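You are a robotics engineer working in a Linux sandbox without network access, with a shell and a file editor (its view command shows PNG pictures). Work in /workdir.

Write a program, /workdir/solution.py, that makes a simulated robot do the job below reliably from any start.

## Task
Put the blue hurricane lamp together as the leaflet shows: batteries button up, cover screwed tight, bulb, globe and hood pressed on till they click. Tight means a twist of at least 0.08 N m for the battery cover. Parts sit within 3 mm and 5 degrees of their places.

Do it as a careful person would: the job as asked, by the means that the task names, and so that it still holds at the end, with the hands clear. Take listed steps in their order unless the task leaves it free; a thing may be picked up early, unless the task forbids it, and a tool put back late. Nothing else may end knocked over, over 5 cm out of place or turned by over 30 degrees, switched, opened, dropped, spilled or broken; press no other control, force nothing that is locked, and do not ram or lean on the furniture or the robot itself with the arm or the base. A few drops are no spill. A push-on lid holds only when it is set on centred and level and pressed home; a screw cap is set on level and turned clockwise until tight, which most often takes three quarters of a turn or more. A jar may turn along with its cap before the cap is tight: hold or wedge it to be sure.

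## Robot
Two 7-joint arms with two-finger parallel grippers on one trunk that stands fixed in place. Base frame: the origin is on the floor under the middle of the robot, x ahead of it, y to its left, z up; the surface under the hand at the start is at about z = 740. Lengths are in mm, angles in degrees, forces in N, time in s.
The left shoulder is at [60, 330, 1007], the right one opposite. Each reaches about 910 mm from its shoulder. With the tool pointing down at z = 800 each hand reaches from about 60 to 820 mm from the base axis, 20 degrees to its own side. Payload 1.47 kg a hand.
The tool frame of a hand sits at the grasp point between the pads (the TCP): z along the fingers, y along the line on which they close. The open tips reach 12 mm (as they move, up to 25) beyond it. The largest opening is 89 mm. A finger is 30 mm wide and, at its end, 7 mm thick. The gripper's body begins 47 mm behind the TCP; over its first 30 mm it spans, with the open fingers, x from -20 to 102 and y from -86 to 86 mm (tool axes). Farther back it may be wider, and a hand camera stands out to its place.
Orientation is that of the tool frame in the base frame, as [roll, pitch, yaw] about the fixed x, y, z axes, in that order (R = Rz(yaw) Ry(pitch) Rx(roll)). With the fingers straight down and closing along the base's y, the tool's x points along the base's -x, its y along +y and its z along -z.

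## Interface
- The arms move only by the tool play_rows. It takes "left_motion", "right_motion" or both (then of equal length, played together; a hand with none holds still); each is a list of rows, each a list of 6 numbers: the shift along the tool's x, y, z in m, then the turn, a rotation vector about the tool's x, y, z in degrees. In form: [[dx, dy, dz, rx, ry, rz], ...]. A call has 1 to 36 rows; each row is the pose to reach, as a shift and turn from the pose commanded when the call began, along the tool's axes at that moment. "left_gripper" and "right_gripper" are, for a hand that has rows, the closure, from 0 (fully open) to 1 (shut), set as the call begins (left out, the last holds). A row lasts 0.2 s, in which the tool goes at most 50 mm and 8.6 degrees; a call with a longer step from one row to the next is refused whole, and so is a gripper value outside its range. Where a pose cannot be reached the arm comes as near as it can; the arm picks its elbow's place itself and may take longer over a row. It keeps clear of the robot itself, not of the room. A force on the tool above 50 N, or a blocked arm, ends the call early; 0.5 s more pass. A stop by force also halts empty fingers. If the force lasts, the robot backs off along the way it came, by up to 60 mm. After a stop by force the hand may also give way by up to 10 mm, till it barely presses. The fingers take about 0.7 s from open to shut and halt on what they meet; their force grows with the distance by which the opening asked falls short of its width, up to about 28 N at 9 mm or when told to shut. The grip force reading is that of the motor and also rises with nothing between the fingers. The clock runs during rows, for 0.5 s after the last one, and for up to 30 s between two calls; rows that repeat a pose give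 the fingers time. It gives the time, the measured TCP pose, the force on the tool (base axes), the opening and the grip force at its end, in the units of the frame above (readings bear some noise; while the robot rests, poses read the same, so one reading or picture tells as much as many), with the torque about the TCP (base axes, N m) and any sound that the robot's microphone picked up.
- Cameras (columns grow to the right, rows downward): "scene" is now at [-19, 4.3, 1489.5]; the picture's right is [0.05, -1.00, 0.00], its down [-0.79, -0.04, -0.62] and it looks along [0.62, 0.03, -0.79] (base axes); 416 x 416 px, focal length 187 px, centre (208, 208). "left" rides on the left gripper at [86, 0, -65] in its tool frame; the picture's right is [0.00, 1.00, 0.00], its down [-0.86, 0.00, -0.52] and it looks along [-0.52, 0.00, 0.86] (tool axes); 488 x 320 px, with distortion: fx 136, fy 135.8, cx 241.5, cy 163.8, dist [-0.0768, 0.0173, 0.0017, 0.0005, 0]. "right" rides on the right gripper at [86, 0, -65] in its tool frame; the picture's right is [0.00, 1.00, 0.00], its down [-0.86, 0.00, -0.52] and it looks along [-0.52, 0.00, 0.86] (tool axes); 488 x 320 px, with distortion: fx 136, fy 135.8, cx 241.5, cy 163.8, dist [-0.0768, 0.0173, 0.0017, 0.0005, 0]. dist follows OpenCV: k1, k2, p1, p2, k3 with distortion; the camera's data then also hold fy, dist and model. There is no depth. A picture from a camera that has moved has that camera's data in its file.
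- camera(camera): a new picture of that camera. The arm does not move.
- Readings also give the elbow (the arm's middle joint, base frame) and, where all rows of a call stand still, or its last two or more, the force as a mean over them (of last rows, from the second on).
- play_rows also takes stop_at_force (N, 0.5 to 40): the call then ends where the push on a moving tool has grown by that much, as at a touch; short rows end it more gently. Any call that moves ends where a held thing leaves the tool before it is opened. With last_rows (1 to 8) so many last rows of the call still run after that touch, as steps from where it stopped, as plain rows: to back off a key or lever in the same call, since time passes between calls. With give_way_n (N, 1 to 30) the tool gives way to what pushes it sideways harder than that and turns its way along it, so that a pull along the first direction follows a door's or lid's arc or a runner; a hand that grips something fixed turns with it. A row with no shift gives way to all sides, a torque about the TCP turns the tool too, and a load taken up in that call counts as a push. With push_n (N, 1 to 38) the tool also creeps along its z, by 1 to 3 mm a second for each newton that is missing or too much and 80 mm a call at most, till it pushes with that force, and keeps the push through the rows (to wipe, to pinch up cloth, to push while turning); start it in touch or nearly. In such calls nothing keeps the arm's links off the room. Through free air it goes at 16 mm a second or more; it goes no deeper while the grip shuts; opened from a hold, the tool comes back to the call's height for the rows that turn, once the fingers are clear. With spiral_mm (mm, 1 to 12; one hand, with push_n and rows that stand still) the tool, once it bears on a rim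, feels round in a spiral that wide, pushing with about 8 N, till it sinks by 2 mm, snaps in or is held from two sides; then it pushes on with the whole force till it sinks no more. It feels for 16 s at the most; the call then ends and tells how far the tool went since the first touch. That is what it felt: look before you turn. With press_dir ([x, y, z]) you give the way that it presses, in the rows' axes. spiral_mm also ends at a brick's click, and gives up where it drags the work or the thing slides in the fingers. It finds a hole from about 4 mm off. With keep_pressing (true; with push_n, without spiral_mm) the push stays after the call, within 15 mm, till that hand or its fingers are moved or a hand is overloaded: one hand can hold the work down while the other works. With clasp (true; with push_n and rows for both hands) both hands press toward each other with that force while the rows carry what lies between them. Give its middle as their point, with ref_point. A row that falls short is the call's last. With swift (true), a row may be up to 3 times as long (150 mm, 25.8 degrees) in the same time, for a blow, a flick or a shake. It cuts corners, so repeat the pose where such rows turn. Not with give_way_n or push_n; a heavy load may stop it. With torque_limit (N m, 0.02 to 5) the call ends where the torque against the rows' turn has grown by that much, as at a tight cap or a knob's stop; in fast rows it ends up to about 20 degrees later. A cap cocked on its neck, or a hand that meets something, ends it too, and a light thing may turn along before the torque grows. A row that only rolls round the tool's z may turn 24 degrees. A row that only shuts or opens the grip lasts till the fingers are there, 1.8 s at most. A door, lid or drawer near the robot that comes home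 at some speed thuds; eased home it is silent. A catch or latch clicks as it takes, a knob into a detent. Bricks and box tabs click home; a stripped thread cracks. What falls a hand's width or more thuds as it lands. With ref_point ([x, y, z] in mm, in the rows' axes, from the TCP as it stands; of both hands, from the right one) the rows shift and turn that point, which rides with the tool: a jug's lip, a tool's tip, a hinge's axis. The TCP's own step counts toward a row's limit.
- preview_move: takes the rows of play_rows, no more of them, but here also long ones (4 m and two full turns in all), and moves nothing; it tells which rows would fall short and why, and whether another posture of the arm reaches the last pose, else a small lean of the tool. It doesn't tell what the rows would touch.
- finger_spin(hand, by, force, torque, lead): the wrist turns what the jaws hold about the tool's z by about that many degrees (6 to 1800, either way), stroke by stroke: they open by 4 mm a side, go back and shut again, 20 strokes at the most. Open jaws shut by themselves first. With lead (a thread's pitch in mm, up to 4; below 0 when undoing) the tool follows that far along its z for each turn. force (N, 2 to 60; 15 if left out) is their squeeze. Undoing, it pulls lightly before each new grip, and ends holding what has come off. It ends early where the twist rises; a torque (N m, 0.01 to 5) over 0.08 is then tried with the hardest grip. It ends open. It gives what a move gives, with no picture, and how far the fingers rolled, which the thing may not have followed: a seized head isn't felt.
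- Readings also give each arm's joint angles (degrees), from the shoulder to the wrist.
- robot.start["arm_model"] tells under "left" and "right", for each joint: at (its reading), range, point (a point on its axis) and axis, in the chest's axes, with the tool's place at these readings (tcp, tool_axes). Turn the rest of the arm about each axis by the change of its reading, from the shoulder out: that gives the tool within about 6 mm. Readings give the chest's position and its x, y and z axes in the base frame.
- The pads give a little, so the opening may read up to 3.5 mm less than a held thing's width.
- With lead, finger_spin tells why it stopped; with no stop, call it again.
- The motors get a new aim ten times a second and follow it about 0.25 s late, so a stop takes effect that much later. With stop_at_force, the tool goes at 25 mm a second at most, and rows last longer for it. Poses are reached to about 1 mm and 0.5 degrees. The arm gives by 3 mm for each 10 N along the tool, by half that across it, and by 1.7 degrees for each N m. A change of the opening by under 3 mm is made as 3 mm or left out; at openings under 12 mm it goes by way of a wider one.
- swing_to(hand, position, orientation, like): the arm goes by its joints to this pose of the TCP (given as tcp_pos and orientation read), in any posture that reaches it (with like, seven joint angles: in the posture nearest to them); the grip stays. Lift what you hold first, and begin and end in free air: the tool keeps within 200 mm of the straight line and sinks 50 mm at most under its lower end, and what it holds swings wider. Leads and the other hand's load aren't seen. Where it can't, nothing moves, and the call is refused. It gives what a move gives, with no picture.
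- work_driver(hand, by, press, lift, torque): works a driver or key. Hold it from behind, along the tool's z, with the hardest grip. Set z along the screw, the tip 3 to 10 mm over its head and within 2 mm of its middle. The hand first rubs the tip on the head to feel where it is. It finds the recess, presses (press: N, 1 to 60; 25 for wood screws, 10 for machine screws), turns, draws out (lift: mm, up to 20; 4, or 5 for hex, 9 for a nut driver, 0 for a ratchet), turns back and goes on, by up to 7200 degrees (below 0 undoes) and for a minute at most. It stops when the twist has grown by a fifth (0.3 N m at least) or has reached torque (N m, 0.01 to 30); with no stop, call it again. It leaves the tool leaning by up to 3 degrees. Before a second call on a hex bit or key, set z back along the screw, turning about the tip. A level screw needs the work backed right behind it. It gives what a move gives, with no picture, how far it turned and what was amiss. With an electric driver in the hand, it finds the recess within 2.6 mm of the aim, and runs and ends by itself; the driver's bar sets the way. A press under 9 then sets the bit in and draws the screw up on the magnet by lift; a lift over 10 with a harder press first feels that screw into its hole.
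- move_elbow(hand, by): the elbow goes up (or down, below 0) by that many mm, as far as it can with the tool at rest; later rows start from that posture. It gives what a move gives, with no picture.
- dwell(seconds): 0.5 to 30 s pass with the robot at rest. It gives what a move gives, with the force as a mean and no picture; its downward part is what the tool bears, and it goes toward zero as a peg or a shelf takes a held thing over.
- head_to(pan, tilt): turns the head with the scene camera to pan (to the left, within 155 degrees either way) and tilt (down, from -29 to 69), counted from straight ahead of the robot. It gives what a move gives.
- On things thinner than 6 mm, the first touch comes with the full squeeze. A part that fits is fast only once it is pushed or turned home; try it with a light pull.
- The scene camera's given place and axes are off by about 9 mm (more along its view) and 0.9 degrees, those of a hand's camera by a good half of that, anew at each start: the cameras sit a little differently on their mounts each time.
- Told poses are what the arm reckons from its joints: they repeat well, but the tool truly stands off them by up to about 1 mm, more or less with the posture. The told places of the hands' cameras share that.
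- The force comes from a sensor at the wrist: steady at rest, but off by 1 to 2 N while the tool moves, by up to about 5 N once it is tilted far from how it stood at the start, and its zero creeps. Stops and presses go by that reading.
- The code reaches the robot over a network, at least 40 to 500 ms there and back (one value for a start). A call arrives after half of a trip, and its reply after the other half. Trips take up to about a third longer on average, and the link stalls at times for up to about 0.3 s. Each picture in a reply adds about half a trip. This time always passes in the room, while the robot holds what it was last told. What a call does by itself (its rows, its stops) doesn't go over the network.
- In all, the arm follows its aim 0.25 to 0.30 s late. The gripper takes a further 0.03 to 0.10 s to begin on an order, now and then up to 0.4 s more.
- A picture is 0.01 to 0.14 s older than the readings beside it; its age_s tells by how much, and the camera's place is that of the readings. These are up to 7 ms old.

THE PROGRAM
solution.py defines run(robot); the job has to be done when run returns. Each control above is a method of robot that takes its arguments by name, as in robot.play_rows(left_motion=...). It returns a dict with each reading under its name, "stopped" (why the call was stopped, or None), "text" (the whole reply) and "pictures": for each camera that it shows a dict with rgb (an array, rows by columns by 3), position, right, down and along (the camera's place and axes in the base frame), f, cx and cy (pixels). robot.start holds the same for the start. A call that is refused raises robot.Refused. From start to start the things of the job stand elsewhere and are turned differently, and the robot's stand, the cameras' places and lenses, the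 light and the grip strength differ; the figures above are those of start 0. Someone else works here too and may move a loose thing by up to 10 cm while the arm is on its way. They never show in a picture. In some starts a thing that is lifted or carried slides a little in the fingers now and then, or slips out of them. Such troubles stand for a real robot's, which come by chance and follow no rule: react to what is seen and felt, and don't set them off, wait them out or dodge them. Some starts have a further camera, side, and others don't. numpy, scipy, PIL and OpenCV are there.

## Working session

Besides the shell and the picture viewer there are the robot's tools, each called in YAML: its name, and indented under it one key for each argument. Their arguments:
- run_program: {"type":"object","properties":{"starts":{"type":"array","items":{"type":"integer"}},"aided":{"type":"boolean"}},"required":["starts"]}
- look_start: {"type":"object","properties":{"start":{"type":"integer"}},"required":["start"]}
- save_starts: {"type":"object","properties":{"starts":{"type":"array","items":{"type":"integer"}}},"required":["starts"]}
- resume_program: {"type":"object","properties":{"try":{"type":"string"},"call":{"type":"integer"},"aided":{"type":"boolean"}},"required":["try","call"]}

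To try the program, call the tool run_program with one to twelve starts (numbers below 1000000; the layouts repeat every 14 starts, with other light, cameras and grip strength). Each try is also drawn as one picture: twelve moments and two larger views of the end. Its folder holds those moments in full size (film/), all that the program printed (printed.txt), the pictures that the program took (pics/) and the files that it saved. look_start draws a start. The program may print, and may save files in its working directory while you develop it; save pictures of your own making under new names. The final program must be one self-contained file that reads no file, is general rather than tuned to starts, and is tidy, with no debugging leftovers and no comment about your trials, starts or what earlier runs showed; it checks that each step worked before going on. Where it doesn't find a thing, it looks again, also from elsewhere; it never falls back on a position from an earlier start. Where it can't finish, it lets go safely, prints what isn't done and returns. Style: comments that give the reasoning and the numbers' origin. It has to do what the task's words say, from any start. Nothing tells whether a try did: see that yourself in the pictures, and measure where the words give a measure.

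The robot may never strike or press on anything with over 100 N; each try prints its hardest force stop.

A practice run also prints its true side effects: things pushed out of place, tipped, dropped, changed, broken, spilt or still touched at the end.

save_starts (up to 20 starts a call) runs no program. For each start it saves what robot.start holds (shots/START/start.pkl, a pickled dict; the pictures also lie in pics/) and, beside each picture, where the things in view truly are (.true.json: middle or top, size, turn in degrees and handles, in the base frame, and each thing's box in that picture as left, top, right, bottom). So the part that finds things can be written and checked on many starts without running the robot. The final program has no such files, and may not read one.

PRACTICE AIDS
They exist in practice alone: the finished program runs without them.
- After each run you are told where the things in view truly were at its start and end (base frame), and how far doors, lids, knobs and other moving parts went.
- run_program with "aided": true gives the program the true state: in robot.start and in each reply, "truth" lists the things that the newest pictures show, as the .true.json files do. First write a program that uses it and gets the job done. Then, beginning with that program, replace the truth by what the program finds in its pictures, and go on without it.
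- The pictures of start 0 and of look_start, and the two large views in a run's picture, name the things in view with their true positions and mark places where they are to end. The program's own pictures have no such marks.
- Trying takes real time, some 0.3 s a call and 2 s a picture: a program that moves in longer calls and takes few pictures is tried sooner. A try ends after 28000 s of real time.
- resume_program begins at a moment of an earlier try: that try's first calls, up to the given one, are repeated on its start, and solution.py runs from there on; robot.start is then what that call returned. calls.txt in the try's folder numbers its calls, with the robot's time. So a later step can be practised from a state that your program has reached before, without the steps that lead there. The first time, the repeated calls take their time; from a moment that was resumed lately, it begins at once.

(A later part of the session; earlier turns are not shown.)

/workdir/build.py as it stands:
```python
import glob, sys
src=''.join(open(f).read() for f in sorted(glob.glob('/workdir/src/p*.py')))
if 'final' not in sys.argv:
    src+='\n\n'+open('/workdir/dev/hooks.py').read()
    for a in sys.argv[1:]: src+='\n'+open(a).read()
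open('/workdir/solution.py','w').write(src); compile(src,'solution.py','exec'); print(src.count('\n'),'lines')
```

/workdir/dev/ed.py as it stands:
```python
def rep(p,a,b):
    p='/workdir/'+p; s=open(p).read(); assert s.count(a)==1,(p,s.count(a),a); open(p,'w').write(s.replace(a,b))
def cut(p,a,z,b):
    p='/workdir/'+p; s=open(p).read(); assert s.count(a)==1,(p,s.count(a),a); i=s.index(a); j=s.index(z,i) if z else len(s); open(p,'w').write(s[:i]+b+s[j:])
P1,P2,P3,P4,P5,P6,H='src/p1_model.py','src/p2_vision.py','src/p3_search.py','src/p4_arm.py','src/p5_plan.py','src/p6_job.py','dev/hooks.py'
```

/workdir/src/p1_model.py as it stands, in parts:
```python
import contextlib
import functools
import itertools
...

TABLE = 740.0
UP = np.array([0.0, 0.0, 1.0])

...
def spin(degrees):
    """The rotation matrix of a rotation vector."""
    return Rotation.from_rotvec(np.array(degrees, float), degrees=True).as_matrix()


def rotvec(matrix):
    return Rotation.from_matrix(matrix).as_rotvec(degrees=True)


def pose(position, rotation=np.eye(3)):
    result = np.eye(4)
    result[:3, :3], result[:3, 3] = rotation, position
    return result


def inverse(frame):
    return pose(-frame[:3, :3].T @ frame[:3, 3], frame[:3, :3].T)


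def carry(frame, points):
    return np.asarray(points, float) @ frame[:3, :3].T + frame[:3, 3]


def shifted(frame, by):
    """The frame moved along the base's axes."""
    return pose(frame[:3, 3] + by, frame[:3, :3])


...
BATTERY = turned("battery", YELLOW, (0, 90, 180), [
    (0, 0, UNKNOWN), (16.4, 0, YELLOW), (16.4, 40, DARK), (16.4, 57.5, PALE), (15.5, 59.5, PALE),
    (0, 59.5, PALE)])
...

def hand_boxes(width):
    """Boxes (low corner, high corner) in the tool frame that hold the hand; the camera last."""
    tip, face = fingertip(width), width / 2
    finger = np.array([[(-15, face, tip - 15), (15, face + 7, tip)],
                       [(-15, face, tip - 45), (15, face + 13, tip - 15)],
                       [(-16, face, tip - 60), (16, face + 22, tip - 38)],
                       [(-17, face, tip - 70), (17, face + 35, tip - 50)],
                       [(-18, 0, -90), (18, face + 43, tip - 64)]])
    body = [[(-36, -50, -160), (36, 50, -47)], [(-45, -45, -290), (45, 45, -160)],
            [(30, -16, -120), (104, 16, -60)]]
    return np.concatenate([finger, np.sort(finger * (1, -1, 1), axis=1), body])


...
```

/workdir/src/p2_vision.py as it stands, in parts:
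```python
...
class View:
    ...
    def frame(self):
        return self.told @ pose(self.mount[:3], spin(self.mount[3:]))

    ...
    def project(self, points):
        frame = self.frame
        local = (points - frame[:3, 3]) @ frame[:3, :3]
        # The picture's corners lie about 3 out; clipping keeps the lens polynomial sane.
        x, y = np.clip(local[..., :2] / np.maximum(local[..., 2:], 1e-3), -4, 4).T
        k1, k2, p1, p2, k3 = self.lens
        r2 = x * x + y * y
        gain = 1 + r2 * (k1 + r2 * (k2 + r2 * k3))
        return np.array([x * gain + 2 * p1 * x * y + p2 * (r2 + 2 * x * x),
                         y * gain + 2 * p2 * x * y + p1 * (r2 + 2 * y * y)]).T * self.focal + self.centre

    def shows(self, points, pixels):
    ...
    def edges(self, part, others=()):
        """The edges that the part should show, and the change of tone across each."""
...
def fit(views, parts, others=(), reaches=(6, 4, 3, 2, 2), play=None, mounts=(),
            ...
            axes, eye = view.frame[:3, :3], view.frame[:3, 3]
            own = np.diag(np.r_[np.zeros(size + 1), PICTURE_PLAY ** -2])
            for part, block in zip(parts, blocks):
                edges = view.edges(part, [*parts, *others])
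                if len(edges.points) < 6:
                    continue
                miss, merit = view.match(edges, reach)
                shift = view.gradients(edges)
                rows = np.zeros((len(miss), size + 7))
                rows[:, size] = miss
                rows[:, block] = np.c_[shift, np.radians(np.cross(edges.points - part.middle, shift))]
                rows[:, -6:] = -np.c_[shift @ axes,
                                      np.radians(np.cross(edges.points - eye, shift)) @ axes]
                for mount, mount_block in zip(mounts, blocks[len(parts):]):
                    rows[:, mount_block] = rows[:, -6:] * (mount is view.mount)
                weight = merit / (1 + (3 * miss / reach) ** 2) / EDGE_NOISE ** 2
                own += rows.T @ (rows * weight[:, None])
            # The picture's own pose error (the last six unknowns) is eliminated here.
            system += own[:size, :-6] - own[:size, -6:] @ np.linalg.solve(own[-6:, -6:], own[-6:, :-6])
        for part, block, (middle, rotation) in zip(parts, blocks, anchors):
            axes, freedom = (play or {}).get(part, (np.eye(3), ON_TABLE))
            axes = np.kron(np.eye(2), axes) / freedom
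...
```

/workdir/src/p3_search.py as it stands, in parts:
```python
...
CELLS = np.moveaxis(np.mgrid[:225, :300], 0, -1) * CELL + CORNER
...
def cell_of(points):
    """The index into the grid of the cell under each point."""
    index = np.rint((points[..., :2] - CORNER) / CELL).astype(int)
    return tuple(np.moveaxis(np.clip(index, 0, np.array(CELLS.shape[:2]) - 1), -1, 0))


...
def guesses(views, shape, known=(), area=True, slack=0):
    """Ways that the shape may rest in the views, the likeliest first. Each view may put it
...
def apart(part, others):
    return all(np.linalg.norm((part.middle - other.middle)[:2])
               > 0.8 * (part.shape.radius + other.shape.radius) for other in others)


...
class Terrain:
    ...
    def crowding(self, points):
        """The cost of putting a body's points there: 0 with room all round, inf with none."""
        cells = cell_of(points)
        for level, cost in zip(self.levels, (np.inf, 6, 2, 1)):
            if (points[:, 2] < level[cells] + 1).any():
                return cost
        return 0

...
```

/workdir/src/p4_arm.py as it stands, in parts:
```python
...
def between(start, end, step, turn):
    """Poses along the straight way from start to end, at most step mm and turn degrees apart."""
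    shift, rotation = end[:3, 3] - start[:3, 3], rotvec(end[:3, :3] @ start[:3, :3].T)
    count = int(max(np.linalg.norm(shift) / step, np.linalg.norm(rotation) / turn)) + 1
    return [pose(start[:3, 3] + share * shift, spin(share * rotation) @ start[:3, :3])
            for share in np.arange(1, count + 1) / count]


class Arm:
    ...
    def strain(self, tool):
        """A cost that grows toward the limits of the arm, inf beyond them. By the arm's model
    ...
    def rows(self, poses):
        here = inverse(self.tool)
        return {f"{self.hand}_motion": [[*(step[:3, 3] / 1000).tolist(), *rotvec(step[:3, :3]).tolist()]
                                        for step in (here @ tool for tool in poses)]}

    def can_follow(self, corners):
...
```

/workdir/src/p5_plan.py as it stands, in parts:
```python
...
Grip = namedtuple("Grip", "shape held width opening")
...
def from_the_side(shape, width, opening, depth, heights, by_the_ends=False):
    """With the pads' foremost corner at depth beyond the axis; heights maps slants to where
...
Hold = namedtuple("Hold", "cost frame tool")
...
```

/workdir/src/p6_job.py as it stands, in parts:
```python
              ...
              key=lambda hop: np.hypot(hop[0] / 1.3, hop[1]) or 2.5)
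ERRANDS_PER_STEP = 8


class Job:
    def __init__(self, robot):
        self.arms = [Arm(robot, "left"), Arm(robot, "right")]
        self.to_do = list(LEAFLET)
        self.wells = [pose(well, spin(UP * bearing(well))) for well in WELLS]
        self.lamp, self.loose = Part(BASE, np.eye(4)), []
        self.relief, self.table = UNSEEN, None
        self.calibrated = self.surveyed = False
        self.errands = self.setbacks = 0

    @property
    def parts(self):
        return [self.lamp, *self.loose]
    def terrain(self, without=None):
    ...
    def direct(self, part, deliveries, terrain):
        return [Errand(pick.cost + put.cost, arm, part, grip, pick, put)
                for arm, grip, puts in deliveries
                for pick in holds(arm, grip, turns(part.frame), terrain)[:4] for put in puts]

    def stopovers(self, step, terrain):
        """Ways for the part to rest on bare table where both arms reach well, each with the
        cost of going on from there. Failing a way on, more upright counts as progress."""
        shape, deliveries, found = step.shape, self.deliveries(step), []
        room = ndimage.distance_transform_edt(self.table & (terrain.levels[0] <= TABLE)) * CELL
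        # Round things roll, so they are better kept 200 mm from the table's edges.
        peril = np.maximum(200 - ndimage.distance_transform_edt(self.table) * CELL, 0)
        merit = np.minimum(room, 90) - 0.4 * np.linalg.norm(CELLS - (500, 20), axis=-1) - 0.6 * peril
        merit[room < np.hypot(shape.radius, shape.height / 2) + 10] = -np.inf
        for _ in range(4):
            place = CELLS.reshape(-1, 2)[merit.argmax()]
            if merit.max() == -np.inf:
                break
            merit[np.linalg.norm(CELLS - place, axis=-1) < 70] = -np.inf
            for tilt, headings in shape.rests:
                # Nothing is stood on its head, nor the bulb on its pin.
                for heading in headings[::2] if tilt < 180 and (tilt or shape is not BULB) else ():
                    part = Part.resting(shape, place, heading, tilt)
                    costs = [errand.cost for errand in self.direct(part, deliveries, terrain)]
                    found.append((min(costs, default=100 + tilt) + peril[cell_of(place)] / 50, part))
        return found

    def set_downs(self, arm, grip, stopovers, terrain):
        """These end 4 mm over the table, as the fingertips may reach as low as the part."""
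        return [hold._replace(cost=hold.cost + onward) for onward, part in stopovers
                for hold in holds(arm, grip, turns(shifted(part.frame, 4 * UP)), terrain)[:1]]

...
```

```bash
cd /workdir; cut -c1-300 runs/042_start112/log.txt | sed -n '27,70p'
```

```text
#280 572.1 l play_rows [16, 4] at [537.   66.4 854.7] F [-3.6  1.2 -0.8] w 30.7 j [  4  25  28 106 -14  54  22] el 1252 ["stopped in row 8 (left hand): the force on the tool changed by as much as was asked; the commanded pose now lies on the row's line, as far along as the tool got"]
#281 573.5 l play_rows [10, 4] at [537.   66.4 854.7] F [-0.6  0.  -0.5] w 30.7 j [  4  25  28 106 -14  54  22] el 1252 ["stopped in row 3 (left hand): the force on the tool changed by as much as was asked; the commanded pose now lies on the row's line, as far along as the tool got"]
#282 574.6 l play_rows [2] at [537.   66.4 854.7] F [-3.2  0.8  0.9] w 30.7 j [  4  25  28 106 -14  54  22] el 1252 
#283 593.9 l finger_spin [300, 30, 0.15, 4] at [536.8  65.9 851.4] F [-0.1 -0.1 -0.3] w 47.5 j [ -7  30  42 105 -22  56 -92] el 1242 ['fingers rolled: 300.0', 'strokes: 3']
#284 618.2 l finger_spin [-1440, 30, -4] at [539.1  64.9 861.9] F [ 0.   0.  -1.3] w 30.7 j [ 34  23  -7 104   4  55 161] el 1256 ['fingers rolled: -450.0', 'strokes: 3', 'stopped: it has come off its thread and is still held']
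#285 619.2 l play_rows [1, 1] at [539.1  65.  861.8] F [-0.1  0.  -1.4] w 30.7 j [ 34  23  -7 104   4  55 161] el 1256 
FASTEN cover gap 6.6 -> 13.8 False
PRINT The cover has not gone home.
#286 625.6 l play_rows [28] at [538.2  66.3 919.3] F [ 0.1  0.  -1.4] w 30.7 j [ 18  18  12 101  -4  62  16] el 1269 
#287 625.6 l camera [] at [538.2  66.3 919.3] F [ 0.1  0.  -1.4] w 30.7 j [ 18  18  12 101  -4  62  16] el 1269 
  sight base moved [ 0.4 -0.6  0. ] -0.0 agree 0.79 err [ 0.9 -0.4  0. ] at [536, 66, 760] y-143 tilt 0/0 mount [ 2.4 -1.1  0.8]
  held cover moved [1.2 0.1 0.8] [-0.  -0.6  0. ] agree 0.86 err [ 1.4 -0.4 -1.7] at [537, 66, 875] y-120 tilt 1/1 TRUEHELD [ 0.3  0.4 44.3]
#288 627.3 l play_rows [2] at [536.4  66.8 918.9] F [-0.2  0.  -1.2] w 30.7 j [ 18  18  12 103  -4  61  16] el 1271 
#289 630.1 l play_rows [10, 5] at [536.   66.4 870.8] F [-0.1  0.1 -1.2] w 30.7 j [ 18  21  12 106  -4  54  17] el 1263 
#290 630.1 l camera [] at [536.   66.4 870.8] F [-0.1  0.1 -1.2] w 30.7 j [ 18  21  12 106  -4  54  17] el 1263 
  sight base moved [-0.1 -0.1  0. ] -0.6 agree 0.82 err [ 0.8 -0.4  0. ] at [536, 66, 760] y-143 tilt 0/0 mount [ 2.4 -1.1  0.8]
  held cover moved [1.1 0.  0.1] [ 0.1  1.6 -0. ] agree 0.84 err [ 1.9 -0.7 -1.3] at [535, 66, 826] y-120 tilt 0/2 TRUEHELD [-0.1  0.3 44.8]
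#291 631.8 l play_rows [2] at [536.9  66.7 867.7] F [-0.2  0.1 -0.9] w 30.7 j [ 18  22  12 105  -4  56  16] el 1259 
#292 632.9 l play_rows [2] at [536.9  66.8 867.4] F [ 0.   0.  -1.1] w 30.7 j [ 18  22  12 105  -4  56  16] el 1259 
#293 635.4 l play_rows [16, 4] at [536.8  65.7 856. ] F [-0.4 -0.4  0. ] w 30.7 j [ 18  24  12 105  -5  55  16] el 1255 ["stopped in row 9 (left hand): the force on the tool changed by as much as was asked; the commanded pose now lies on the row's line, as far along as the tool got"]
#294 636.7 l play_rows [10, 4] at [536.8  65.7 856. ] F [-0.4  0.  -0.1] w 30.7 j [ 18  24  12 105  -5  55  16] el 1255 ["stopped in row 3 (left hand): the force on the tool changed by as much as was asked; the commanded pose now lies on the row's line, as far along as the tool got"]
#295 637.9 l play_rows [2] at [536.8  65.8 856.1] F [-0.3 -0.5 -0.1] w 30.7 j [ 18  24  12 105  -5  55  16] el 1255 
#296 690.7 l finger_spin [1080, 30, 0.15, 4] at [535.7  66.6 849.9] F [-0.3 -0.1 -0.4] w 47.5 j [   0   27   32  105  -16   56 -109] el 1247 ['fingers rolled: 690.0', 'strokes: 6', 'stopped: the twist at the wrist rose to the torque asked for']
FASTEN cover gap 6.9 -> 1.2 True
#297 691.9 l play_rows [2] at [535.7  66.6 849.9] F [-0.3  0.  -0.4] w 47.5 j [   0   27   32  105  -16   56 -109] el 1247 
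#298 692.8 l play_rows [1, 0.45945945945945943] at [535.7  66.6 849.9] F [-0.3  0.  -0.2] w 47.5 j [   0   27   32  105  -16   56 -109] el 1247 
#299 697.2 l play_rows [18] at [ 379.1  479.6 1090. ] F [ 0.1  0.1 -0.2] w 47.5 j [ -33  -24    6  120    2   84 -117] el 1296 
#300 698.4 l swing_to [] at [ 379.9  480.3 1090.3] F [ 0.  -0.1 -0.4] w 47.5 j [ -21  -24   -3  120   -2   84 -114] el 1296 
PRINT The lamp is put together.
```

```bash
cd /workdir; python3 build.py final; awk 'length>100{print FILENAME": "FNR": "length": "$0}' src/*.py; python3 -m pyflakes solution.py 2>&1 | head; python3 -m pycodestyle --version 2>&1 | head -1
```

```text
1363 lines
src/p2_vision.py: 75: 105:                          y * gain + 2 * p2 * x * y + p1 * (r2 + 2 * y * y)]).T * self.focal + self.centre
src/p2_vision.py: 210: 102:                 rows[:, block] = np.c_[shift, np.radians(np.cross(edges.points - part.middle, shift))]
src/p2_vision.py: 218: 103:             system += own[:size, :-6] - own[:size, -6:] @ np.linalg.solve(own[-6:, -6:], own[-6:, :-6])
src/p3_search.py: 148: 102:         self.levels = [cv2.dilate(heights, cv2.getStructuringElement(cv2.MORPH_ELLIPSE, (size, size)))
src/p4_arm.py: 103: 104:         return {f"{self.hand}_motion": [[*(step[:3, 3] / 1000).tolist(), *rotvec(step[:3, :3]).tolist()]
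src/p4_arm.py: 124: 103:         poses = [tool for a, b in zip([self.tool, *corners], corners) for tool in between(a, b, 35, 7)]
src/p5_plan.py: 15: 102:     return [Grip(shape, pose([0, 0, 0], spin(UP * turn)) @ held, width, opening) for turn in (0, 180)]
src/p5_plan.py: 46: 101:                   + from_the_side(BATTERY, 32.8, 58, 13, {50: 45, 70: 30, 90: 30, 110: 30, 130: 15}))
src/p5_plan.py: 91: 102:             cost = max(cost, arm.strain(shifted(tool, 70 * UP))) + terrain.crowding(carry(tool, hand))
src/p6_job.py: 74: 103:             marks += [part for part in guesses(views, shape, marks, slack=5) if apart(part, marks)][:1]
src/p6_job.py: 174: 101:         merit = np.minimum(room, 90) - 0.4 * np.linalg.norm(CELLS - (500, 20), axis=-1) - 0.6 * peril
src/p6_job.py: 186: 101:                     found.append((min(costs, default=100 + tilt) + peril[cell_of(place)] / 50, part))
src/p6_job.py: 198: 102:                 puts = sorted(self.set_downs(arm, grip, stopovers, terrain), key=lambda put: put.cost)
src/p6_job.py: 206: 103:         parts = [(part, self.terrain(without=part)) for part in self.loose if part.shape is step.shape]
src/p6_job.py: 283: 102:             return shifted(self.lamp.frame @ seat @ inverse(arm.grip.held), UP * (height - step.seat))
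python3.13: No module named pyflakes
python3.13: No module named pycodestyle
```

```bash
cd /workdir; cp -r src dev/src_before_tidy; cat > dev/e.py <<'EOF'
from ed import *
rep(P1,'''import contextlib
''','''"""Puts the blue hurricane lamp together: three batteries, cover, bulb, globe and hood.

All parts are round, so each is modelled by its profile and found by its outline in the hand
cameras' pictures. A survey from above finds the parts and maps what else is on the table. Each
step of the leaflet is then an errand: choose hand and grip, look again from close by, pick the
part up, line it up with the lamp in one picture, lower it by feel, fasten it and check that it
is home. Whatever goes otherwise is a Setback: the hands are emptied and the table surveyed anew.

Lengths are in mm, angles in degrees, forces in N. Poses are 4 x 4 matrices in the base frame.
"""

import contextlib
''')
rep(P1,'''TABLE = 740.0
''','''TABLE = 740.0  # the height of the table's top, as the task gives it
''')
rep(P1,'''def hand_boxes(width):
    """Boxes (low corner, high corner) in the tool frame that hold the hand; the camera last."""
''','''def hand_boxes(width):
    """Boxes (low corner, high corner) in the tool frame that hold the hand, the camera last.
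    The sizes are the task's, and those of the linkage as the other hand's camera shows it."""
''')
rep(P2,'''        return np.array([x * gain + 2 * p1 * x * y + p2 * (r2 + 2 * x * x),
                         y * gain + 2 * p2 * x * y + p1 * (r2 + 2 * y * y)]).T * self.focal + self.centre
''','''        distorted = np.array([x * gain + 2 * p1 * x * y + p2 * (r2 + 2 * x * x),
                              y * gain + 2 * p2 * x * y + p1 * (r2 + 2 * y * y)])
        return distorted.T * self.focal + self.centre
''')
cut(P2,'''                rows = np.zeros((len(miss), size + 7))''','''                for mount, mount_block''','''                turn, swing = (np.radians(np.cross(edges.points - pivot, shift))
                               for pivot in (part.middle, eye))
                rows = np.zeros((len(miss), size + 7))
                rows[:, size] = miss
                rows[:, block] = np.c_[shift, turn]
                rows[:, -6:] = -np.c_[shift @ axes, swing @ axes]
''')
rep(P2,'''            system += own[:size, :-6] - own[:size, -6:] @ np.linalg.solve(own[-6:, -6:], own[-6:, :-6])
''','''            error = np.linalg.solve(own[-6:, -6:], own[-6:, :-6])
            system += own[:size, :-6] - own[:size, -6:] @ error
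''')
rep(P3,'''        self.levels = [cv2.dilate(heights, cv2.getStructuringElement(cv2.MORPH_ELLIPSE, (size, size)))
                       for size in (3, 5, 9, 15)]
''','''        discs = [cv2.getStructuringElement(cv2.MORPH_ELLIPSE, (n, n)) for n in (3, 5, 9, 15)]
        self.levels = [cv2.dilate(heights, disc) for disc in discs]
''')
rep(P4,'''        here = inverse(self.tool)
        return {f"{self.hand}_motion": [[*(step[:3, 3] / 1000).tolist(), *rotvec(step[:3, :3]).tolist()]
                                        for step in (here @ tool for tool in poses)]}
''','''        steps = inverse(self.tool) @ np.array(poses)
        rows = np.c_[steps[:, :3, 3] / 1000, rotvec(steps[:, :3, :3])]
        return {f"{self.hand}_motion": rows.tolist()}
''')
rep(P4,'''        poses = [tool for a, b in zip([self.tool, *corners], corners) for tool in between(a, b, 35, 7)]
''','''        legs = zip([self.tool, *corners], corners)
        poses = [tool for start, end in legs for tool in between(start, end, 35, 7)]
''')
rep(P5,'''    return [Grip(shape, pose([0, 0, 0], spin(UP * turn)) @ held, width, opening) for turn in (0, 180)]
''','''    return [Grip(shape, turn @ held, width, opening)
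            for turn in (np.eye(4), pose([0, 0, 0], spin(UP * 180)))]
''')
rep(P5,'''                  + from_the_side(BATTERY, 32.8, 58, 13, {50: 45, 70: 30, 90: 30, 110: 30, 130: 15}))
''','''                  + from_the_side(BATTERY, 32.8, 58, 13,
                                  {50: 45, 70: 30, 90: 30, 110: 30, 130: 15}))
''')
rep(P5,'''            cost = max(cost, arm.strain(shifted(tool, 70 * UP))) + terrain.crowding(carry(tool, hand))
            found.append(Hold(cost, frame, tool))
''','''            cost = max(cost, arm.strain(shifted(tool, 70 * UP)))
            found.append(Hold(cost + terrain.crowding(carry(tool, hand)), frame, tool))
''')
rep(P6,'''            marks += [part for part in guesses(views, shape, marks, slack=5) if apart(part, marks)][:1]
''','''            likely = guesses(views, shape, marks, slack=5)
            marks += [part for part in likely if apart(part, marks)][:1]
''')
rep(P6,'''        merit = np.minimum(room, 90) - 0.4 * np.linalg.norm(CELLS - (500, 20), axis=-1) - 0.6 * peril
''','''        detour = np.linalg.norm(CELLS - BOTH_REACH, axis=-1)
        merit = np.minimum(room, 90) - 0.4 * detour - 0.6 * peril
''')
rep(P6,'''ERRANDS_PER_STEP = 8
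''','''# The middle of where both hands reach the table, pointing down or leaning.
BOTH_REACH = (500, 20)
# A step takes one errand, or two to three by way of stopovers; the rest allow for setbacks.
ERRANDS_PER_STEP = 8
''')
rep(P6,'''                    costs = [errand.cost for errand in self.direct(part, deliveries, terrain)]
                    found.append((min(costs, default=100 + tilt) + peril[cell_of(place)] / 50, part))
''','''                    errands = self.direct(part, deliveries, terrain)
                    onward = min((errand.cost for errand in errands), default=100 + tilt)
                    found.append((onward + peril[cell_of(place)] / 50, part))
''')
rep(P6,'''                puts = sorted(self.set_downs(arm, grip, stopovers, terrain), key=lambda put: put.cost)
''','''                puts = self.set_downs(arm, grip, stopovers, terrain)
                puts.sort(key=lambda put: put.cost)
''')
rep(P6,'''        parts = [(part, self.terrain(without=part)) for part in self.loose if part.shape is step.shape]
''','''        parts = [(part, self.terrain(without=part))
                 for part in self.loose if part.shape is step.shape]
''')
rep(P6,'''            return shifted(self.lamp.frame @ seat @ inverse(arm.grip.held), UP * (height - step.seat))
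''','''            home = self.lamp.frame @ seat @ inverse(arm.grip.held)
            return shifted(home, UP * (height - step.seat))
''')
rep(P6,'''class Job:
    def __init__''','''class Job:
    """What is known of the table, and the steps that remain. The lamp's shape grows with
    each part put on it, so later pictures check the earlier steps as well."""

    def __init__''')
EOF
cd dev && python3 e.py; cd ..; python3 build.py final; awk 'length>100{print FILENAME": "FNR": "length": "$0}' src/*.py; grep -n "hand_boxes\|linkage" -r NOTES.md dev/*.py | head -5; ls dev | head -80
```

```text
1393 lines
dev/e.py:19:rep(P1,'''def hand_boxes(width):
dev/e.py:21:''','''def hand_boxes(width):
dev/e.py:23:    The sizes are the task's, and those of the linkage as the other hand's camera shows it."""
base0.py
base1.py
collect.py
core0.py
data.py
e.py
e10.py
e11.py
e12.py
e13.py
e3.py
e4.py
e5.py
e6.py
e7.py
e8.py
e9.py
ed.py
explore1.py
explore2.py
f1.py
f1a.py
f2.py
f2a.py
f3.py
f4.py
geomfit.py
hooks.py
pio.py
r.py
rect.py
ref.pkl
ref2.pkl
replay.py
src_before_tidy
t1.py
t10.py
t11.py
t12.py
t13.py
t14.py
t15.py
t16.py
t17.py
t18.py
t19.py
t2.py
t20.py
t21.py
t22.py
t23.py
t24.py
t25.py
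t26.py
t27.py
t3.py
t4.py
t5.py
t6.py
t6b.py
t7.py
t8.py
t9.py
x1.py
x2.py
x3.py
x4.py
x5.py
x_head.py
```

```bash
cd /workdir; cat > dev/e.py <<'EOF'
from ed import *
rep(P1,'''The sizes are the task's, and those of the linkage as the other hand's camera shows it."""''','''The finger's end is as the task gives it; the rest is measured in pictures of the hand."""''')
EOF
cd dev && python3 e.py; cd ..; python3 build.py
```

```text
1493 lines
```

run_program:
  starts: [113]
  aided: false

```text
start 113: the program ran to its end; ended at 496 s after 244 calls; force stops 0; side effects: none; picture: runs/043_start113/film.png
truly, at the start (base frame, mm): lamp base middle [514.0, 150.0, 760.0], turned 21.0 degrees; yellow battery middle [802.0, 117.0, 770.0], turned -146.0 degrees; yellow battery middle [665.0, 203.0, 770.0], turned -34.0 degrees; yellow battery middle [594.0, 280.0, 770.0], turned 163.0 degrees; battery cover middle [483.0, -11.0, 773.0], turned -134.0 degrees; lamp bulb middle [781.0, -133.0, 751.0], turned -3.0 degrees; lamp globe middle [646.0, 60.0, 769.0], turned -14.0 degrees; lamp hood middle [628.0, -76.0, 763.0], turned -107.0 degrees; driftwood stick middle [640.0, 505.0, 747.0], turned 1.0 degrees; driftwood stick middle [650.0, 565.0, 747.0], turned -2.0 degrees; driftwood stick middle [670.0, 625.0, 747.0], turned -2.0 degrees
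truly, at the end (base frame, mm): lamp base middle [512.0, 155.0, 760.0], turned 17.0 degrees; battery cover middle [512.0, 155.0, 803.0], turned -114.0 degrees; lamp bulb middle [512.0, 155.0, 850.0], turned -83.0 degrees; lamp globe middle [512.0, 155.0, 856.0], turned 61.0 degrees; lamp hood middle [512.0, 155.0, 914.0], turned -92.0 degrees; driftwood stick middle [640.0, 505.0, 747.0], turned 1.0 degrees; driftwood stick middle [650.0, 565.0, 747.0], turned -2.0 degrees
[244] The lamp is put together.
244 calls, clock 495.7, real 244s
```

View /workdir/runs/043_start113/film.png

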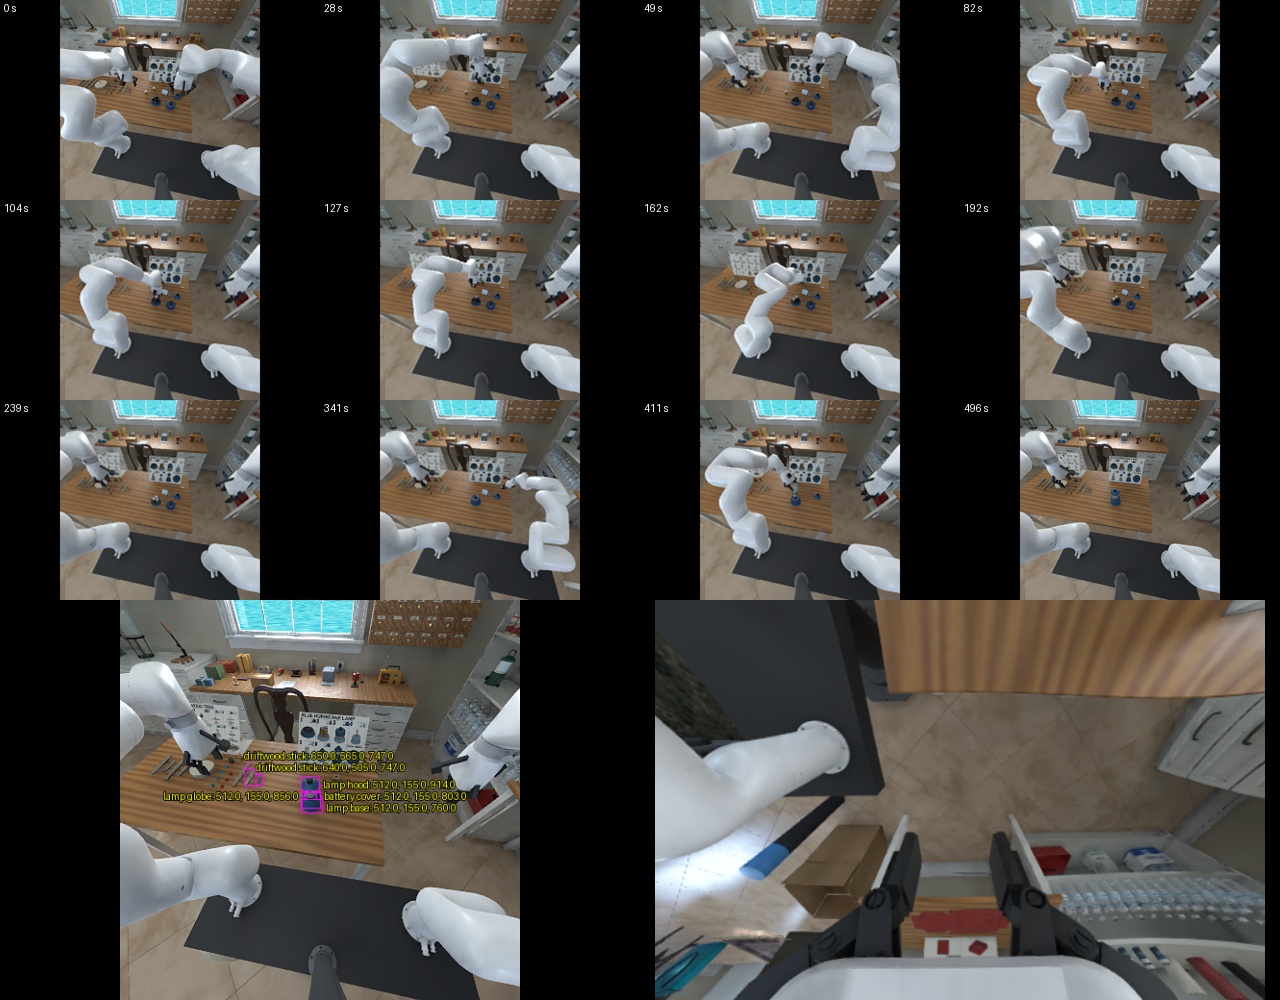

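```bash
cd /workdir; grep "FASTEN\|PRINT\|CHOOSE\|SURVEY\|finger_spin\|snap" runs/043_start113/log.txt | cut -c1-220 | sed 's/ j \[[^]]*\] el [0-9]*//'
```

```text
SURVEY 10s cpu [array([-0. ,  8.2, -4.6, -0.3,  0.1,  0.1]), array([ 0.8, -1.2, -2.6, -0.5,  0.5,  0. ])]
CHOOSE battery left grip 0 cost 0.0+0.0 pick [597.3 282.7 804.5] tw 5 put [538.2 147.1 811.5] tw 12 0.1s
FASTEN battery gap 1.2 -> 1.2 True
CHOOSE battery left grip 1 cost 0.2+0.0 pick [661.  206.1 804.5] tw -3 put [504.9 174.9 811.5] tw -50 0.1s
FASTEN battery gap -0.2 -> -0.2 True
CHOOSE battery left grip 5 cost 1.1+1.4 pick [787.6 118.7 787.9] tw 21 put [643.1 208.9 791.9] tw -47 1.1s
CHOOSE battery left grip 1 cost 0.1+0.2 pick [650.7 199.8 804.5] tw -3 put [497.5 129.1 811.5] tw 76 0.1s
FASTEN battery gap 0.1 -> 0.1 True
CHOOSE cover left grip 1 cost 0.0+0.0 pick [482.3 -11.2 816.6] tw -6 put [513.6 151.4 846.6] tw -3 0.1s
#143 321.1 l finger_spin [1080, 30, 0.15, 4] at [511.3 153.1 849.6] F [0.  0.6 0.8] w 48.0 ['fingers rolled: 690.0', 'strokes: 6', 'stopped: the twist at the wrist rose to t
FASTEN cover gap 7.9 -> 0.9 True
CHOOSE bulb right grip 0 cost 1.7+1.5 pick [ 777.5 -149.5  771.6] tw 70 put [520.9 132.2 867. ] tw -98 0.1s
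FASTEN bulb gap 2.2 -> 2.2 True
#167 366.5 r play_rows [12, 24] at [516.9 134.8 867.3] F [-8.4 -6.6 23.1] w 22.8 ['heard: snap']
FASTEN bulb gap 2.2 -> 0.2 True
CHOOSE globe left grip 0 cost 2.4+1.1 pick [650.3  74.5 778.9] tw -96 put [516.4 161.  870.7] tw 60 0.2s
#202 427.7 l play_rows [12, 24] at [517.1 161.3 870.3] F [-7.7  0.6 23.3] w 58.0 ['heard: snap']
FASTEN globe gap 1.6 -> 0.1 True
CHOOSE hood right grip 3 cost 0.3+0.3 pick [623.9 -79.1 792.5] tw 7 put [508.8 150.9 943.5] tw -2 0.2s
#233 479.8 r play_rows [12, 24] at [508.5 151.8 943.1] F [-3.6 -7.3 22.8] w 33.6 ['heard: snap']
FASTEN hood gap 1.8 -> 0.3 True
PRINT The lamp is put together.
```

run_program:
  starts: [114,115,116,117,118,119,120,121,122,123,124,125]
  aided: false

```text
start 114: the program ran to its end; ended at 451 s after 220 calls; force stops 0; side effects: none; picture: runs/044_start114/film.png
truly, at the start (base frame, mm): lamp base middle [732.0, 268.0, 760.0], turned -138.0 degrees; yellow battery middle [558.0, 273.0, 770.0], turned 153.0 degrees; yellow battery middle [707.0, 416.0, 770.0], turned -104.0 degrees; yellow battery middle [415.0, 274.0, 770.0], turned 11.0 degrees; battery cover middle [629.0, 103.0, 773.0], turned 10.0 degrees; lamp bulb middle [516.0, 201.0, 751.0], turned -100.0 degrees; lamp globe middle [501.0, 86.0, 769.0], turned -48.0 degrees; lamp hood middle [747.0, 4.0, 763.0], turned -174.0 degrees; bulb holder middle [730.0, 140.0, 748.0], turned -90.0 degrees
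truly, at the end (base frame, mm): lamp base middle [734.0, 271.0, 760.0], turned -156.0 degrees; yellow battery middle [712.0, 273.0, 777.0], turned 148.0 degrees; yellow battery middle [746.0, 289.0, 777.0], turned -96.0 degrees; yellow battery middle [742.0, 252.0, 777.0], turned -40.0 degrees; battery cover middle [734.0, 271.0, 803.0], turned 34.0 degrees; lamp globe middle [734.0, 271.0, 856.0], turned -175.0 degrees; lamp hood middle [734.0, 271.0, 914.0], turned -149.0 degrees; driftwood stick middle [640.0, 605.0, 747.0], turned 1.0 degrees
[220] The lamp is put together.
220 calls, clock 451.0, real 265s

start 115: the program ran to its end; ended at 513 s after 272 calls; force stops 0; side effects: none; picture: runs/044_start115/film.png
truly, at the start (base frame, mm): lamp base middle [466.0, 452.0, 760.0], turned 160.0 degrees; yellow battery middle [607.0, 278.0, 770.0], turned 71.0 degrees; yellow battery middle [703.0, 52.0, 770.0], turned 14.0 degrees; yellow battery middle [419.0, 251.0, 770.0], turned 47.0 degrees; battery cover middle [524.0, 139.0, 773.0], turned -159.0 degrees; lamp bulb middle [793.0, 33.0, 751.0], turned 40.0 degrees; lamp globe middle [742.0, 250.0, 769.0], turned -21.0 degrees; lamp hood middle [606.0, -32.0, 763.0], turned -60.0 degrees; driftwood stick middle [640.0, 605.0, 747.0], turned 1.0 degrees; bulb holder middle [730.0, 140.0, 748.0], turned -90.0 degrees; driftwood stick middle [650.0, 665.0, 747.0], turned -2.0 degrees; driftwood stick middle [670.0, 725.0, 747.0], turned -2.0 degrees
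truly, at the end (base frame, mm): lamp base middle [461.0, 455.0, 760.0], turned 147.0 degrees; yellow battery middle [482.0, 454.0, 777.0], turned 68.0 degrees; yellow battery middle [450.0, 437.0, 777.0], turned 100.0 degrees; yellow battery middle [451.0, 475.0, 777.0], turned -45.0 degrees; battery cover middle [461.0, 455.0, 803.0], turned -116.0 degrees; lamp bulb middle [461.0, 455.0, 850.0], turned 47.0 degrees; lamp globe middle [461.0, 455.0, 856.0], turned 130.0 degrees; lamp hood middle [461.0, 455.0, 914.0], turned -43.0 degrees; driftwood stick middle [640.0, 605.0, 747.0], turned 1.0 degrees
[272] The lamp is put together.
272 calls, clock 513.4, real 308s

start 116: the program ran to its end; ended at 492 s after 266 calls; force stops 0; side effects: none; picture: runs/044_start116/film.png
truly, at the start (base frame, mm): lamp base middle [661.0, -174.0, 760.0], turned -18.0 degrees; yellow battery middle [646.0, 158.0, 770.0], turned -115.0 degrees; yellow battery middle [580.0, 134.0, 770.0], turned -79.0 degrees; yellow battery middle [616.0, 241.0, 770.0], turned 77.0 degrees; battery cover middle [435.0, 129.0, 773.0], turned 108.0 degrees; lamp bulb middle [478.0, 283.0, 751.0], turned 80.0 degrees; lamp globe middle [561.0, 335.0, 769.0], turned -82.0 degrees; lamp hood middle [575.0, 24.0, 763.0], turned 137.0 degrees; bulb holder middle [680.0, 40.0, 748.0], turned -90.0 degrees; driftwood stick middle [590.0, 505.0, 747.0], turned 1.0 degrees
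truly, at the end (base frame, mm): lamp base middle [663.0, -173.0, 760.0], turned -18.0 degrees; battery cover middle [663.0, -173.0, 803.0], turned 103.0 degrees; lamp bulb middle [663.0, -173.0, 850.0], turned 145.0 degrees; lamp globe middle [663.0, -173.0, 856.0], turned 142.0 degrees; lamp hood middle [663.0, -173.0, 914.0], turned 115.0 degrees; driftwood stick middle [590.0, 505.0, 747.0], turned 1.0 degrees; driftwood stick middle [600.0, 565.0, 747.0], turned -2.0 degrees; driftwood stick middle [620.0, 625.0, 747.0], turned -2.0 degrees
[266] The lamp is put together.
266 calls, clock 491.7, real 301s

start 117: the program ran to its end; ended at 744 s after 360 calls; force stops 0; side effects: none; picture: runs/044_start117/film.png
truly, at the start (base frame, mm): lamp base middle [560.0, 100.0, 760.0], turned -90.0 degrees; yellow battery middle [632.0, 228.0, 770.0], turned 72.0 degrees; yellow battery middle [515.0, 311.0, 770.0], turned -161.0 degrees; yellow battery middle [574.0, 301.0, 770.0], turned 60.0 degrees; battery cover middle [558.0, -71.0, 773.0], turned -84.0 degrees; lamp bulb middle [462.0, 149.0, 751.0], turned -148.0 degrees; lamp globe middle [661.0, 341.0, 769.0], turned -137.0 degrees; lamp hood middle [354.0, 52.0, 763.0], turned -20.0 degrees; driftwood stick middle [590.0, 505.0, 747.0], turned 1.0 degrees
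truly, at the end (base frame, mm): lamp base middle [558.0, 102.0, 760.0], turned -105.0 degrees; battery cover middle [558.0, 102.0, 803.0], turned -57.0 degrees; lamp globe middle [558.0, 102.0, 856.0], turned 159.0 degrees; lamp hood middle [558.0, 102.0, 914.0], turned -4.0 degrees; driftwood stick middle [590.0, 505.0, 747.0], turned 1.0 degrees; driftwood stick middle [600.0, 565.0, 747.0], turned -2.0 degrees; driftwood stick middle [620.0, 625.0, 747.0], turned -2.0 degrees
[112] Setback: the cover has slipped out of the left hand.
[207] Setback: the globe has slipped out of the left hand.
[267] Setback: the globe is no longer where it was.
[360] The lamp is put together.
360 calls, clock 744.2, real 420s

start 118: the program ran to its end; ended at 682 s after 337 calls; force stops 0; side effects: none; picture: runs/044_start118/film.png
truly, at the start (base frame, mm): lamp base middle [512.0, 67.0, 760.0], turned -127.0 degrees; yellow battery middle [502.0, 263.0, 770.0], turned 163.0 degrees; yellow battery middle [634.0, 71.0, 770.0], turned 42.0 degrees; yellow battery middle [711.0, 259.0, 770.0], turned 58.0 degrees; battery cover middle [572.0, -114.0, 773.0], turned 25.0 degrees; lamp bulb middle [821.0, 338.0, 751.0], turned -9.0 degrees; lamp globe middle [729.0, 134.0, 769.0], turned 40.0 degrees; lamp hood middle [777.0, -90.0, 763.0], turned 11.0 degrees; driftwood stick middle [690.0, 505.0, 747.0], turned 1.0 degrees
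truly, at the end (base frame, mm): lamp base middle [509.0, 73.0, 760.0], turned -146.0 degrees; battery cover middle [509.0, 73.0, 803.0], turned 12.0 degrees; lamp globe middle [509.0, 73.0, 856.0], turned 145.0 degrees; lamp hood middle [509.0, 73.0, 914.0], turned 34.0 degrees
[110] Setback: the cover is no longer where it was.
[170] Setback: neither hand can take the bulb as it lies.
[337] The lamp is put together.
337 calls, clock 682.4, real 397s

start 119: the program ran to its end; ended at 456 s after 231 calls; force stops 0; side effects: none; picture: runs/044_start119/film.png
truly, at the start (base frame, mm): lamp base middle [392.0, 124.0, 760.0], turned 100.0 degrees; yellow battery middle [667.0, 170.0, 770.0], turned -51.0 degrees; yellow battery middle [596.0, 53.0, 770.0], turned 1.0 degrees; yellow battery middle [390.0, 244.0, 770.0], turned 104.0 degrees; battery cover middle [458.0, -24.0, 773.0], turned -145.0 degrees; lamp bulb middle [715.0, -160.0, 751.0], turned -41.0 degrees; lamp globe middle [662.0, 326.0, 769.0], turned -165.0 degrees; lamp hood middle [622.0, -57.0, 763.0], turned 25.0 degrees; driftwood stick middle [590.0, 505.0, 747.0], turned 1.0 degrees; driftwood stick middle [600.0, 565.0, 747.0], turned -2.0 degrees; driftwood stick middle [620.0, 625.0, 747.0], turned -2.0 degrees; bulb holder middle [680.0, 40.0, 748.0], turned -90.0 degrees
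truly, at the end (base frame, mm): lamp base middle [392.0, 125.0, 760.0], turned 87.0 degrees; battery cover middle [392.0, 125.0, 803.0], turned -146.0 degrees; lamp bulb middle [392.0, 125.0, 850.0], turned 152.0 degrees; lamp globe middle [392.0, 125.0, 856.0], turned -91.0 degrees; lamp hood middle [392.0, 125.0, 914.0], turned 53.0 degrees; driftwood stick middle [590.0, 505.0, 747.0], turned 1.0 degrees; driftwood stick middle [600.0, 565.0, 747.0], turned -2.0 degrees; driftwood stick middle [620.0, 625.0, 747.0], turned -2.0 degrees
[231] The lamp is put together.
231 calls, clock 456.4, real 276s

start 120: the program ran to its end; ended at 591 s after 289 calls; force stops 0; side effects: none; picture: runs/044_start120/film.png
truly, at the start (base frame, mm): lamp base middle [562.0, 77.0, 760.0], turned -18.0 degrees; yellow battery middle [408.0, 273.0, 770.0], turned 144.0 degrees; yellow battery middle [598.0, 328.0, 770.0], turned 155.0 degrees; yellow battery middle [614.0, 202.0, 770.0], turned 41.0 degrees; battery cover middle [430.0, -75.0, 773.0], turned -37.0 degrees; lamp bulb middle [762.0, -113.0, 751.0], turned -31.0 degrees; lamp globe middle [415.0, 155.0, 769.0], turned 134.0 degrees; lamp hood middle [622.0, -88.0, 763.0], turned 2.0 degrees; driftwood stick middle [590.0, 505.0, 747.0], turned 1.0 degrees
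truly, at the end (base frame, mm): lamp base middle [563.0, 80.0, 760.0], turned -30.0 degrees; yellow battery middle [575.0, 99.0, 777.0], turned -142.0 degrees; yellow battery middle [542.0, 80.0, 777.0], turned 154.0 degrees; yellow battery middle [575.0, 61.0, 777.0], turned -24.0 degrees; battery cover middle [563.0, 80.0, 803.0], turned -18.0 degrees; lamp bulb middle [563.0, 80.0, 850.0], turned -140.0 degrees; lamp globe middle [563.0, 80.0, 856.0], turned 154.0 degrees; lamp hood middle [563.0, 80.0, 914.0], turned 7.0 degrees; driftwood stick middle [590.0, 505.0, 747.0], turned 1.0 degrees; driftwood stick middle [600.0, 565.0, 747.0], turned -2.0 degrees; driftwood stick middle [620.0, 625.0, 747.0], turned -2.0 degrees
[155] Setback: the right hand has missed the bulb.
[289] The lamp is put together.
289 calls, clock 590.9, real 357s

start 121: the program ran to its end; ended at 400 s after 217 calls; force stops 0; side effects: none; picture: runs/044_start121/film.png
truly, at the start (base frame, mm): lamp base middle [557.0, 128.0, 760.0], turned 35.0 degrees; yellow battery middle [387.0, 139.0, 770.0], turned 5.0 degrees; yellow battery middle [578.0, 260.0, 770.0], turned 104.0 degrees; yellow battery middle [466.0, 317.0, 770.0], turned -146.0 degrees; battery cover middle [409.0, -51.0, 773.0], turned -26.0 degrees; lamp bulb middle [546.0, -48.0, 751.0], turned -9.0 degrees; lamp globe middle [727.0, 249.0, 769.0], turned -27.0 degrees; lamp hood middle [719.0, -89.0, 763.0], turned 179.0 degrees; driftwood stick middle [590.0, 505.0, 747.0], turned 1.0 degrees; bulb holder middle [680.0, 40.0, 748.0], turned -90.0 degrees; driftwood stick middle [600.0, 565.0, 747.0], turned -2.0 degrees; driftwood stick middle [620.0, 625.0, 747.0], turned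 -2.0 degrees
truly, at the end (base frame, mm): lamp base middle [558.0, 128.0, 760.0], turned 30.0 degrees; battery cover middle [558.0, 128.0, 803.0], turned -15.0 degrees; lamp bulb middle [558.0, 128.0, 850.0], turned 89.0 degrees; lamp globe middle [558.0, 128.0, 856.0], turned -164.0 degrees; lamp hood middle [558.0, 128.0, 914.0], turned -150.0 degrees; driftwood stick middle [590.0, 505.0, 747.0], turned 1.0 degrees; driftwood stick middle [600.0, 565.0, 747.0], turned -2.0 degrees; driftwood stick middle [620.0, 625.0, 747.0], turned -2.0 degrees
[217] The lamp is put together.
217 calls, clock 400.1, real 250s

start 122: the program ran to its end; ended at 399 s after 216 calls; force stops 0; side effects: none; picture: runs/044_start122/film.png
truly, at the start (base frame, mm): lamp base middle [580.0, 66.0, 760.0], turned 83.0 degrees; yellow battery middle [453.0, 61.0, 770.0], turned 54.0 degrees; yellow battery middle [473.0, 208.0, 770.0], turned 161.0 degrees; yellow battery middle [557.0, 217.0, 770.0], turned 2.0 degrees; battery cover middle [441.0, -100.0, 773.0], turned -134.0 degrees; lamp bulb middle [689.0, -47.0, 751.0], turned -81.0 degrees; lamp globe middle [676.0, 239.0, 782.0], turned -28.0 degrees; lamp hood middle [637.0, -135.0, 763.0], turned -27.0 degrees; driftwood stick middle [590.0, 505.0, 747.0], turned 1.0 degrees; bulb holder middle [680.0, 40.0, 748.0], turned -90.0 degrees
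truly, at the end (base frame, mm): lamp base middle [578.0, 70.0, 760.0], turned 76.0 degrees; yellow battery middle [584.0, 49.0, 777.0], turned 9.0 degrees; yellow battery middle [593.0, 85.0, 777.0], turned -139.0 degrees; yellow battery middle [557.0, 75.0, 777.0], turned 3.0 degrees; battery cover middle [578.0, 70.0, 803.0], turned -103.0 degrees; lamp bulb middle [578.0, 70.0, 850.0], turned -140.0 degrees; lamp globe middle [578.0, 70.0, 856.0], turned -37.0 degrees; lamp hood middle [578.0, 70.0, 914.0], turned -5.0 degrees; driftwood stick middle [590.0, 505.0, 747.0], turned 1.0 degrees; driftwood stick middle [600.0, 565.0, 747.0], turned -2.0 degrees; driftwood stick middle [620.0, 625.0, 747.0], turned -2.0 degrees
[216] The lamp is put together.
216 calls, clock 399.3, real 250s

start 123: the program ran to its end; ended at 534 s after 247 calls; force stops 0; side effects: none; picture: runs/044_start123/film.png
truly, at the start (base frame, mm): lamp base middle [509.0, 51.0, 760.0], turned -25.0 degrees; yellow battery middle [717.0, 118.0, 770.0], turned 12.0 degrees; yellow battery middle [543.0, 248.0, 770.0], turned 82.0 degrees; yellow battery middle [642.0, 116.0, 770.0], turned -155.0 degrees; battery cover middle [491.0, -123.0, 773.0], turned 51.0 degrees; lamp bulb middle [785.0, 118.0, 751.0], turned -138.0 degrees; lamp globe middle [647.0, 270.0, 769.0], turned 35.0 degrees; lamp hood middle [701.0, -89.0, 763.0], turned 33.0 degrees; driftwood stick middle [640.0, 505.0, 747.0], turned 1.0 degrees; driftwood stick middle [650.0, 565.0, 747.0], turned -2.0 degrees; bulb holder middle [730.0, 40.0, 748.0], turned -90.0 degrees; driftwood stick middle [670.0, 625.0, 747.0], turned -2.0 degrees
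truly, at the end (base frame, mm): lamp base middle [507.0, 52.0, 760.0], turned -41.0 degrees; battery cover middle [507.0, 52.0, 803.0], turned 37.0 degrees; lamp bulb middle [507.0, 52.0, 850.0], turned 100.0 degrees; lamp globe middle [507.0, 52.0, 856.0], turned -117.0 degrees; lamp hood middle [507.0, 52.0, 914.0], turned 50.0 degrees; driftwood stick middle [640.0, 505.0, 747.0], turned 1.0 degrees; driftwood stick middle [650.0, 565.0, 747.0], turned -2.0 degrees
[247] The lamp is put together.
247 calls, clock 533.6, real 323s

start 124: the program ran to its end; ended at 538 s after 282 calls; force stops 0; side effects: none; picture: runs/044_start124/film.png
truly, at the start (base frame, mm): lamp base middle [536.0, 85.0, 760.0], turned 109.0 degrees; yellow battery middle [565.0, 371.0, 770.0], turned 157.0 degrees; yellow battery middle [485.0, 270.0, 770.0], turned -41.0 degrees; yellow battery middle [583.0, 240.0, 770.0], turned -102.0 degrees; battery cover middle [565.0, -103.0, 773.0], turned 64.0 degrees; lamp bulb middle [742.0, 36.0, 751.0], turned -49.0 degrees; lamp globe middle [703.0, 250.0, 769.0], turned -33.0 degrees; lamp hood middle [707.0, -86.0, 763.0], turned 49.0 degrees; driftwood stick middle [590.0, 505.0, 747.0], turned 1.0 degrees; driftwood stick middle [600.0, 565.0, 747.0], turned -2.0 degrees
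truly, at the end (base frame, mm): lamp base middle [536.0, 89.0, 760.0], turned 104.0 degrees; yellow battery middle [552.0, 74.0, 777.0], turned 110.0 degrees; yellow battery middle [543.0, 111.0, 777.0], turned -117.0 degrees; yellow battery middle [516.0, 84.0, 777.0], turned -73.0 degrees; battery cover middle [536.0, 89.0, 803.0], turned 77.0 degrees; lamp bulb middle [536.0, 89.0, 850.0], turned -85.0 degrees; lamp globe middle [536.0, 89.0, 856.0], turned -162.0 degrees; lamp hood middle [536.0, 89.0, 914.0], turned 81.0 degrees; driftwood stick middle [590.0, 505.0, 747.0], turned 1.0 degrees; driftwood stick middle [600.0, 565.0, 747.0], turned -2.0 degrees; driftwood stick middle [620.0, 625.0, 747.0], turned -2.0 degrees
[104] Setback: the cover is no longer where it was.
[282] The lamp is put together.
282 calls, clock 537.5, real 329s

start 125: the program ran to its end; ended at 439 s after 240 calls; force stops 0; side effects: none; picture: runs/044_start125/film.png
truly, at the start (base frame, mm): lamp base middle [556.0, 117.0, 760.0], turned 12.0 degrees; yellow battery middle [397.0, 104.0, 770.0], turned 157.0 degrees; yellow battery middle [751.0, 33.0, 770.0], turned -25.0 degrees; yellow battery middle [559.0, 233.0, 770.0], turned -14.0 degrees; battery cover middle [468.0, -105.0, 773.0], turned 106.0 degrees; lamp bulb middle [671.0, 220.0, 751.0], turned -85.0 degrees; lamp globe middle [707.0, 304.0, 769.0], turned -128.0 degrees; lamp hood middle [668.0, -124.0, 763.0], turned -47.0 degrees; bulb holder middle [680.0, 40.0, 748.0], turned -90.0 degrees
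truly, at the end (base frame, mm): lamp base middle [556.0, 118.0, 760.0], turned 9.0 degrees; battery cover middle [556.0, 118.0, 803.0], turned 133.0 degrees; lamp bulb middle [556.0, 118.0, 850.0], turned 67.0 degrees; lamp globe middle [556.0, 118.0, 856.0], turned 73.0 degrees; lamp hood middle [556.0, 118.0, 914.0], turned -21.0 degrees; driftwood stick middle [590.0, 505.0, 747.0], turned 1.0 degrees; driftwood stick middle [600.0, 565.0, 747.0], turned -2.0 degrees; driftwood stick middle [620.0, 625.0, 747.0], turned -2.0 degrees
[240] The lamp is put together.
240 calls, clock 438.8, real 269s
```

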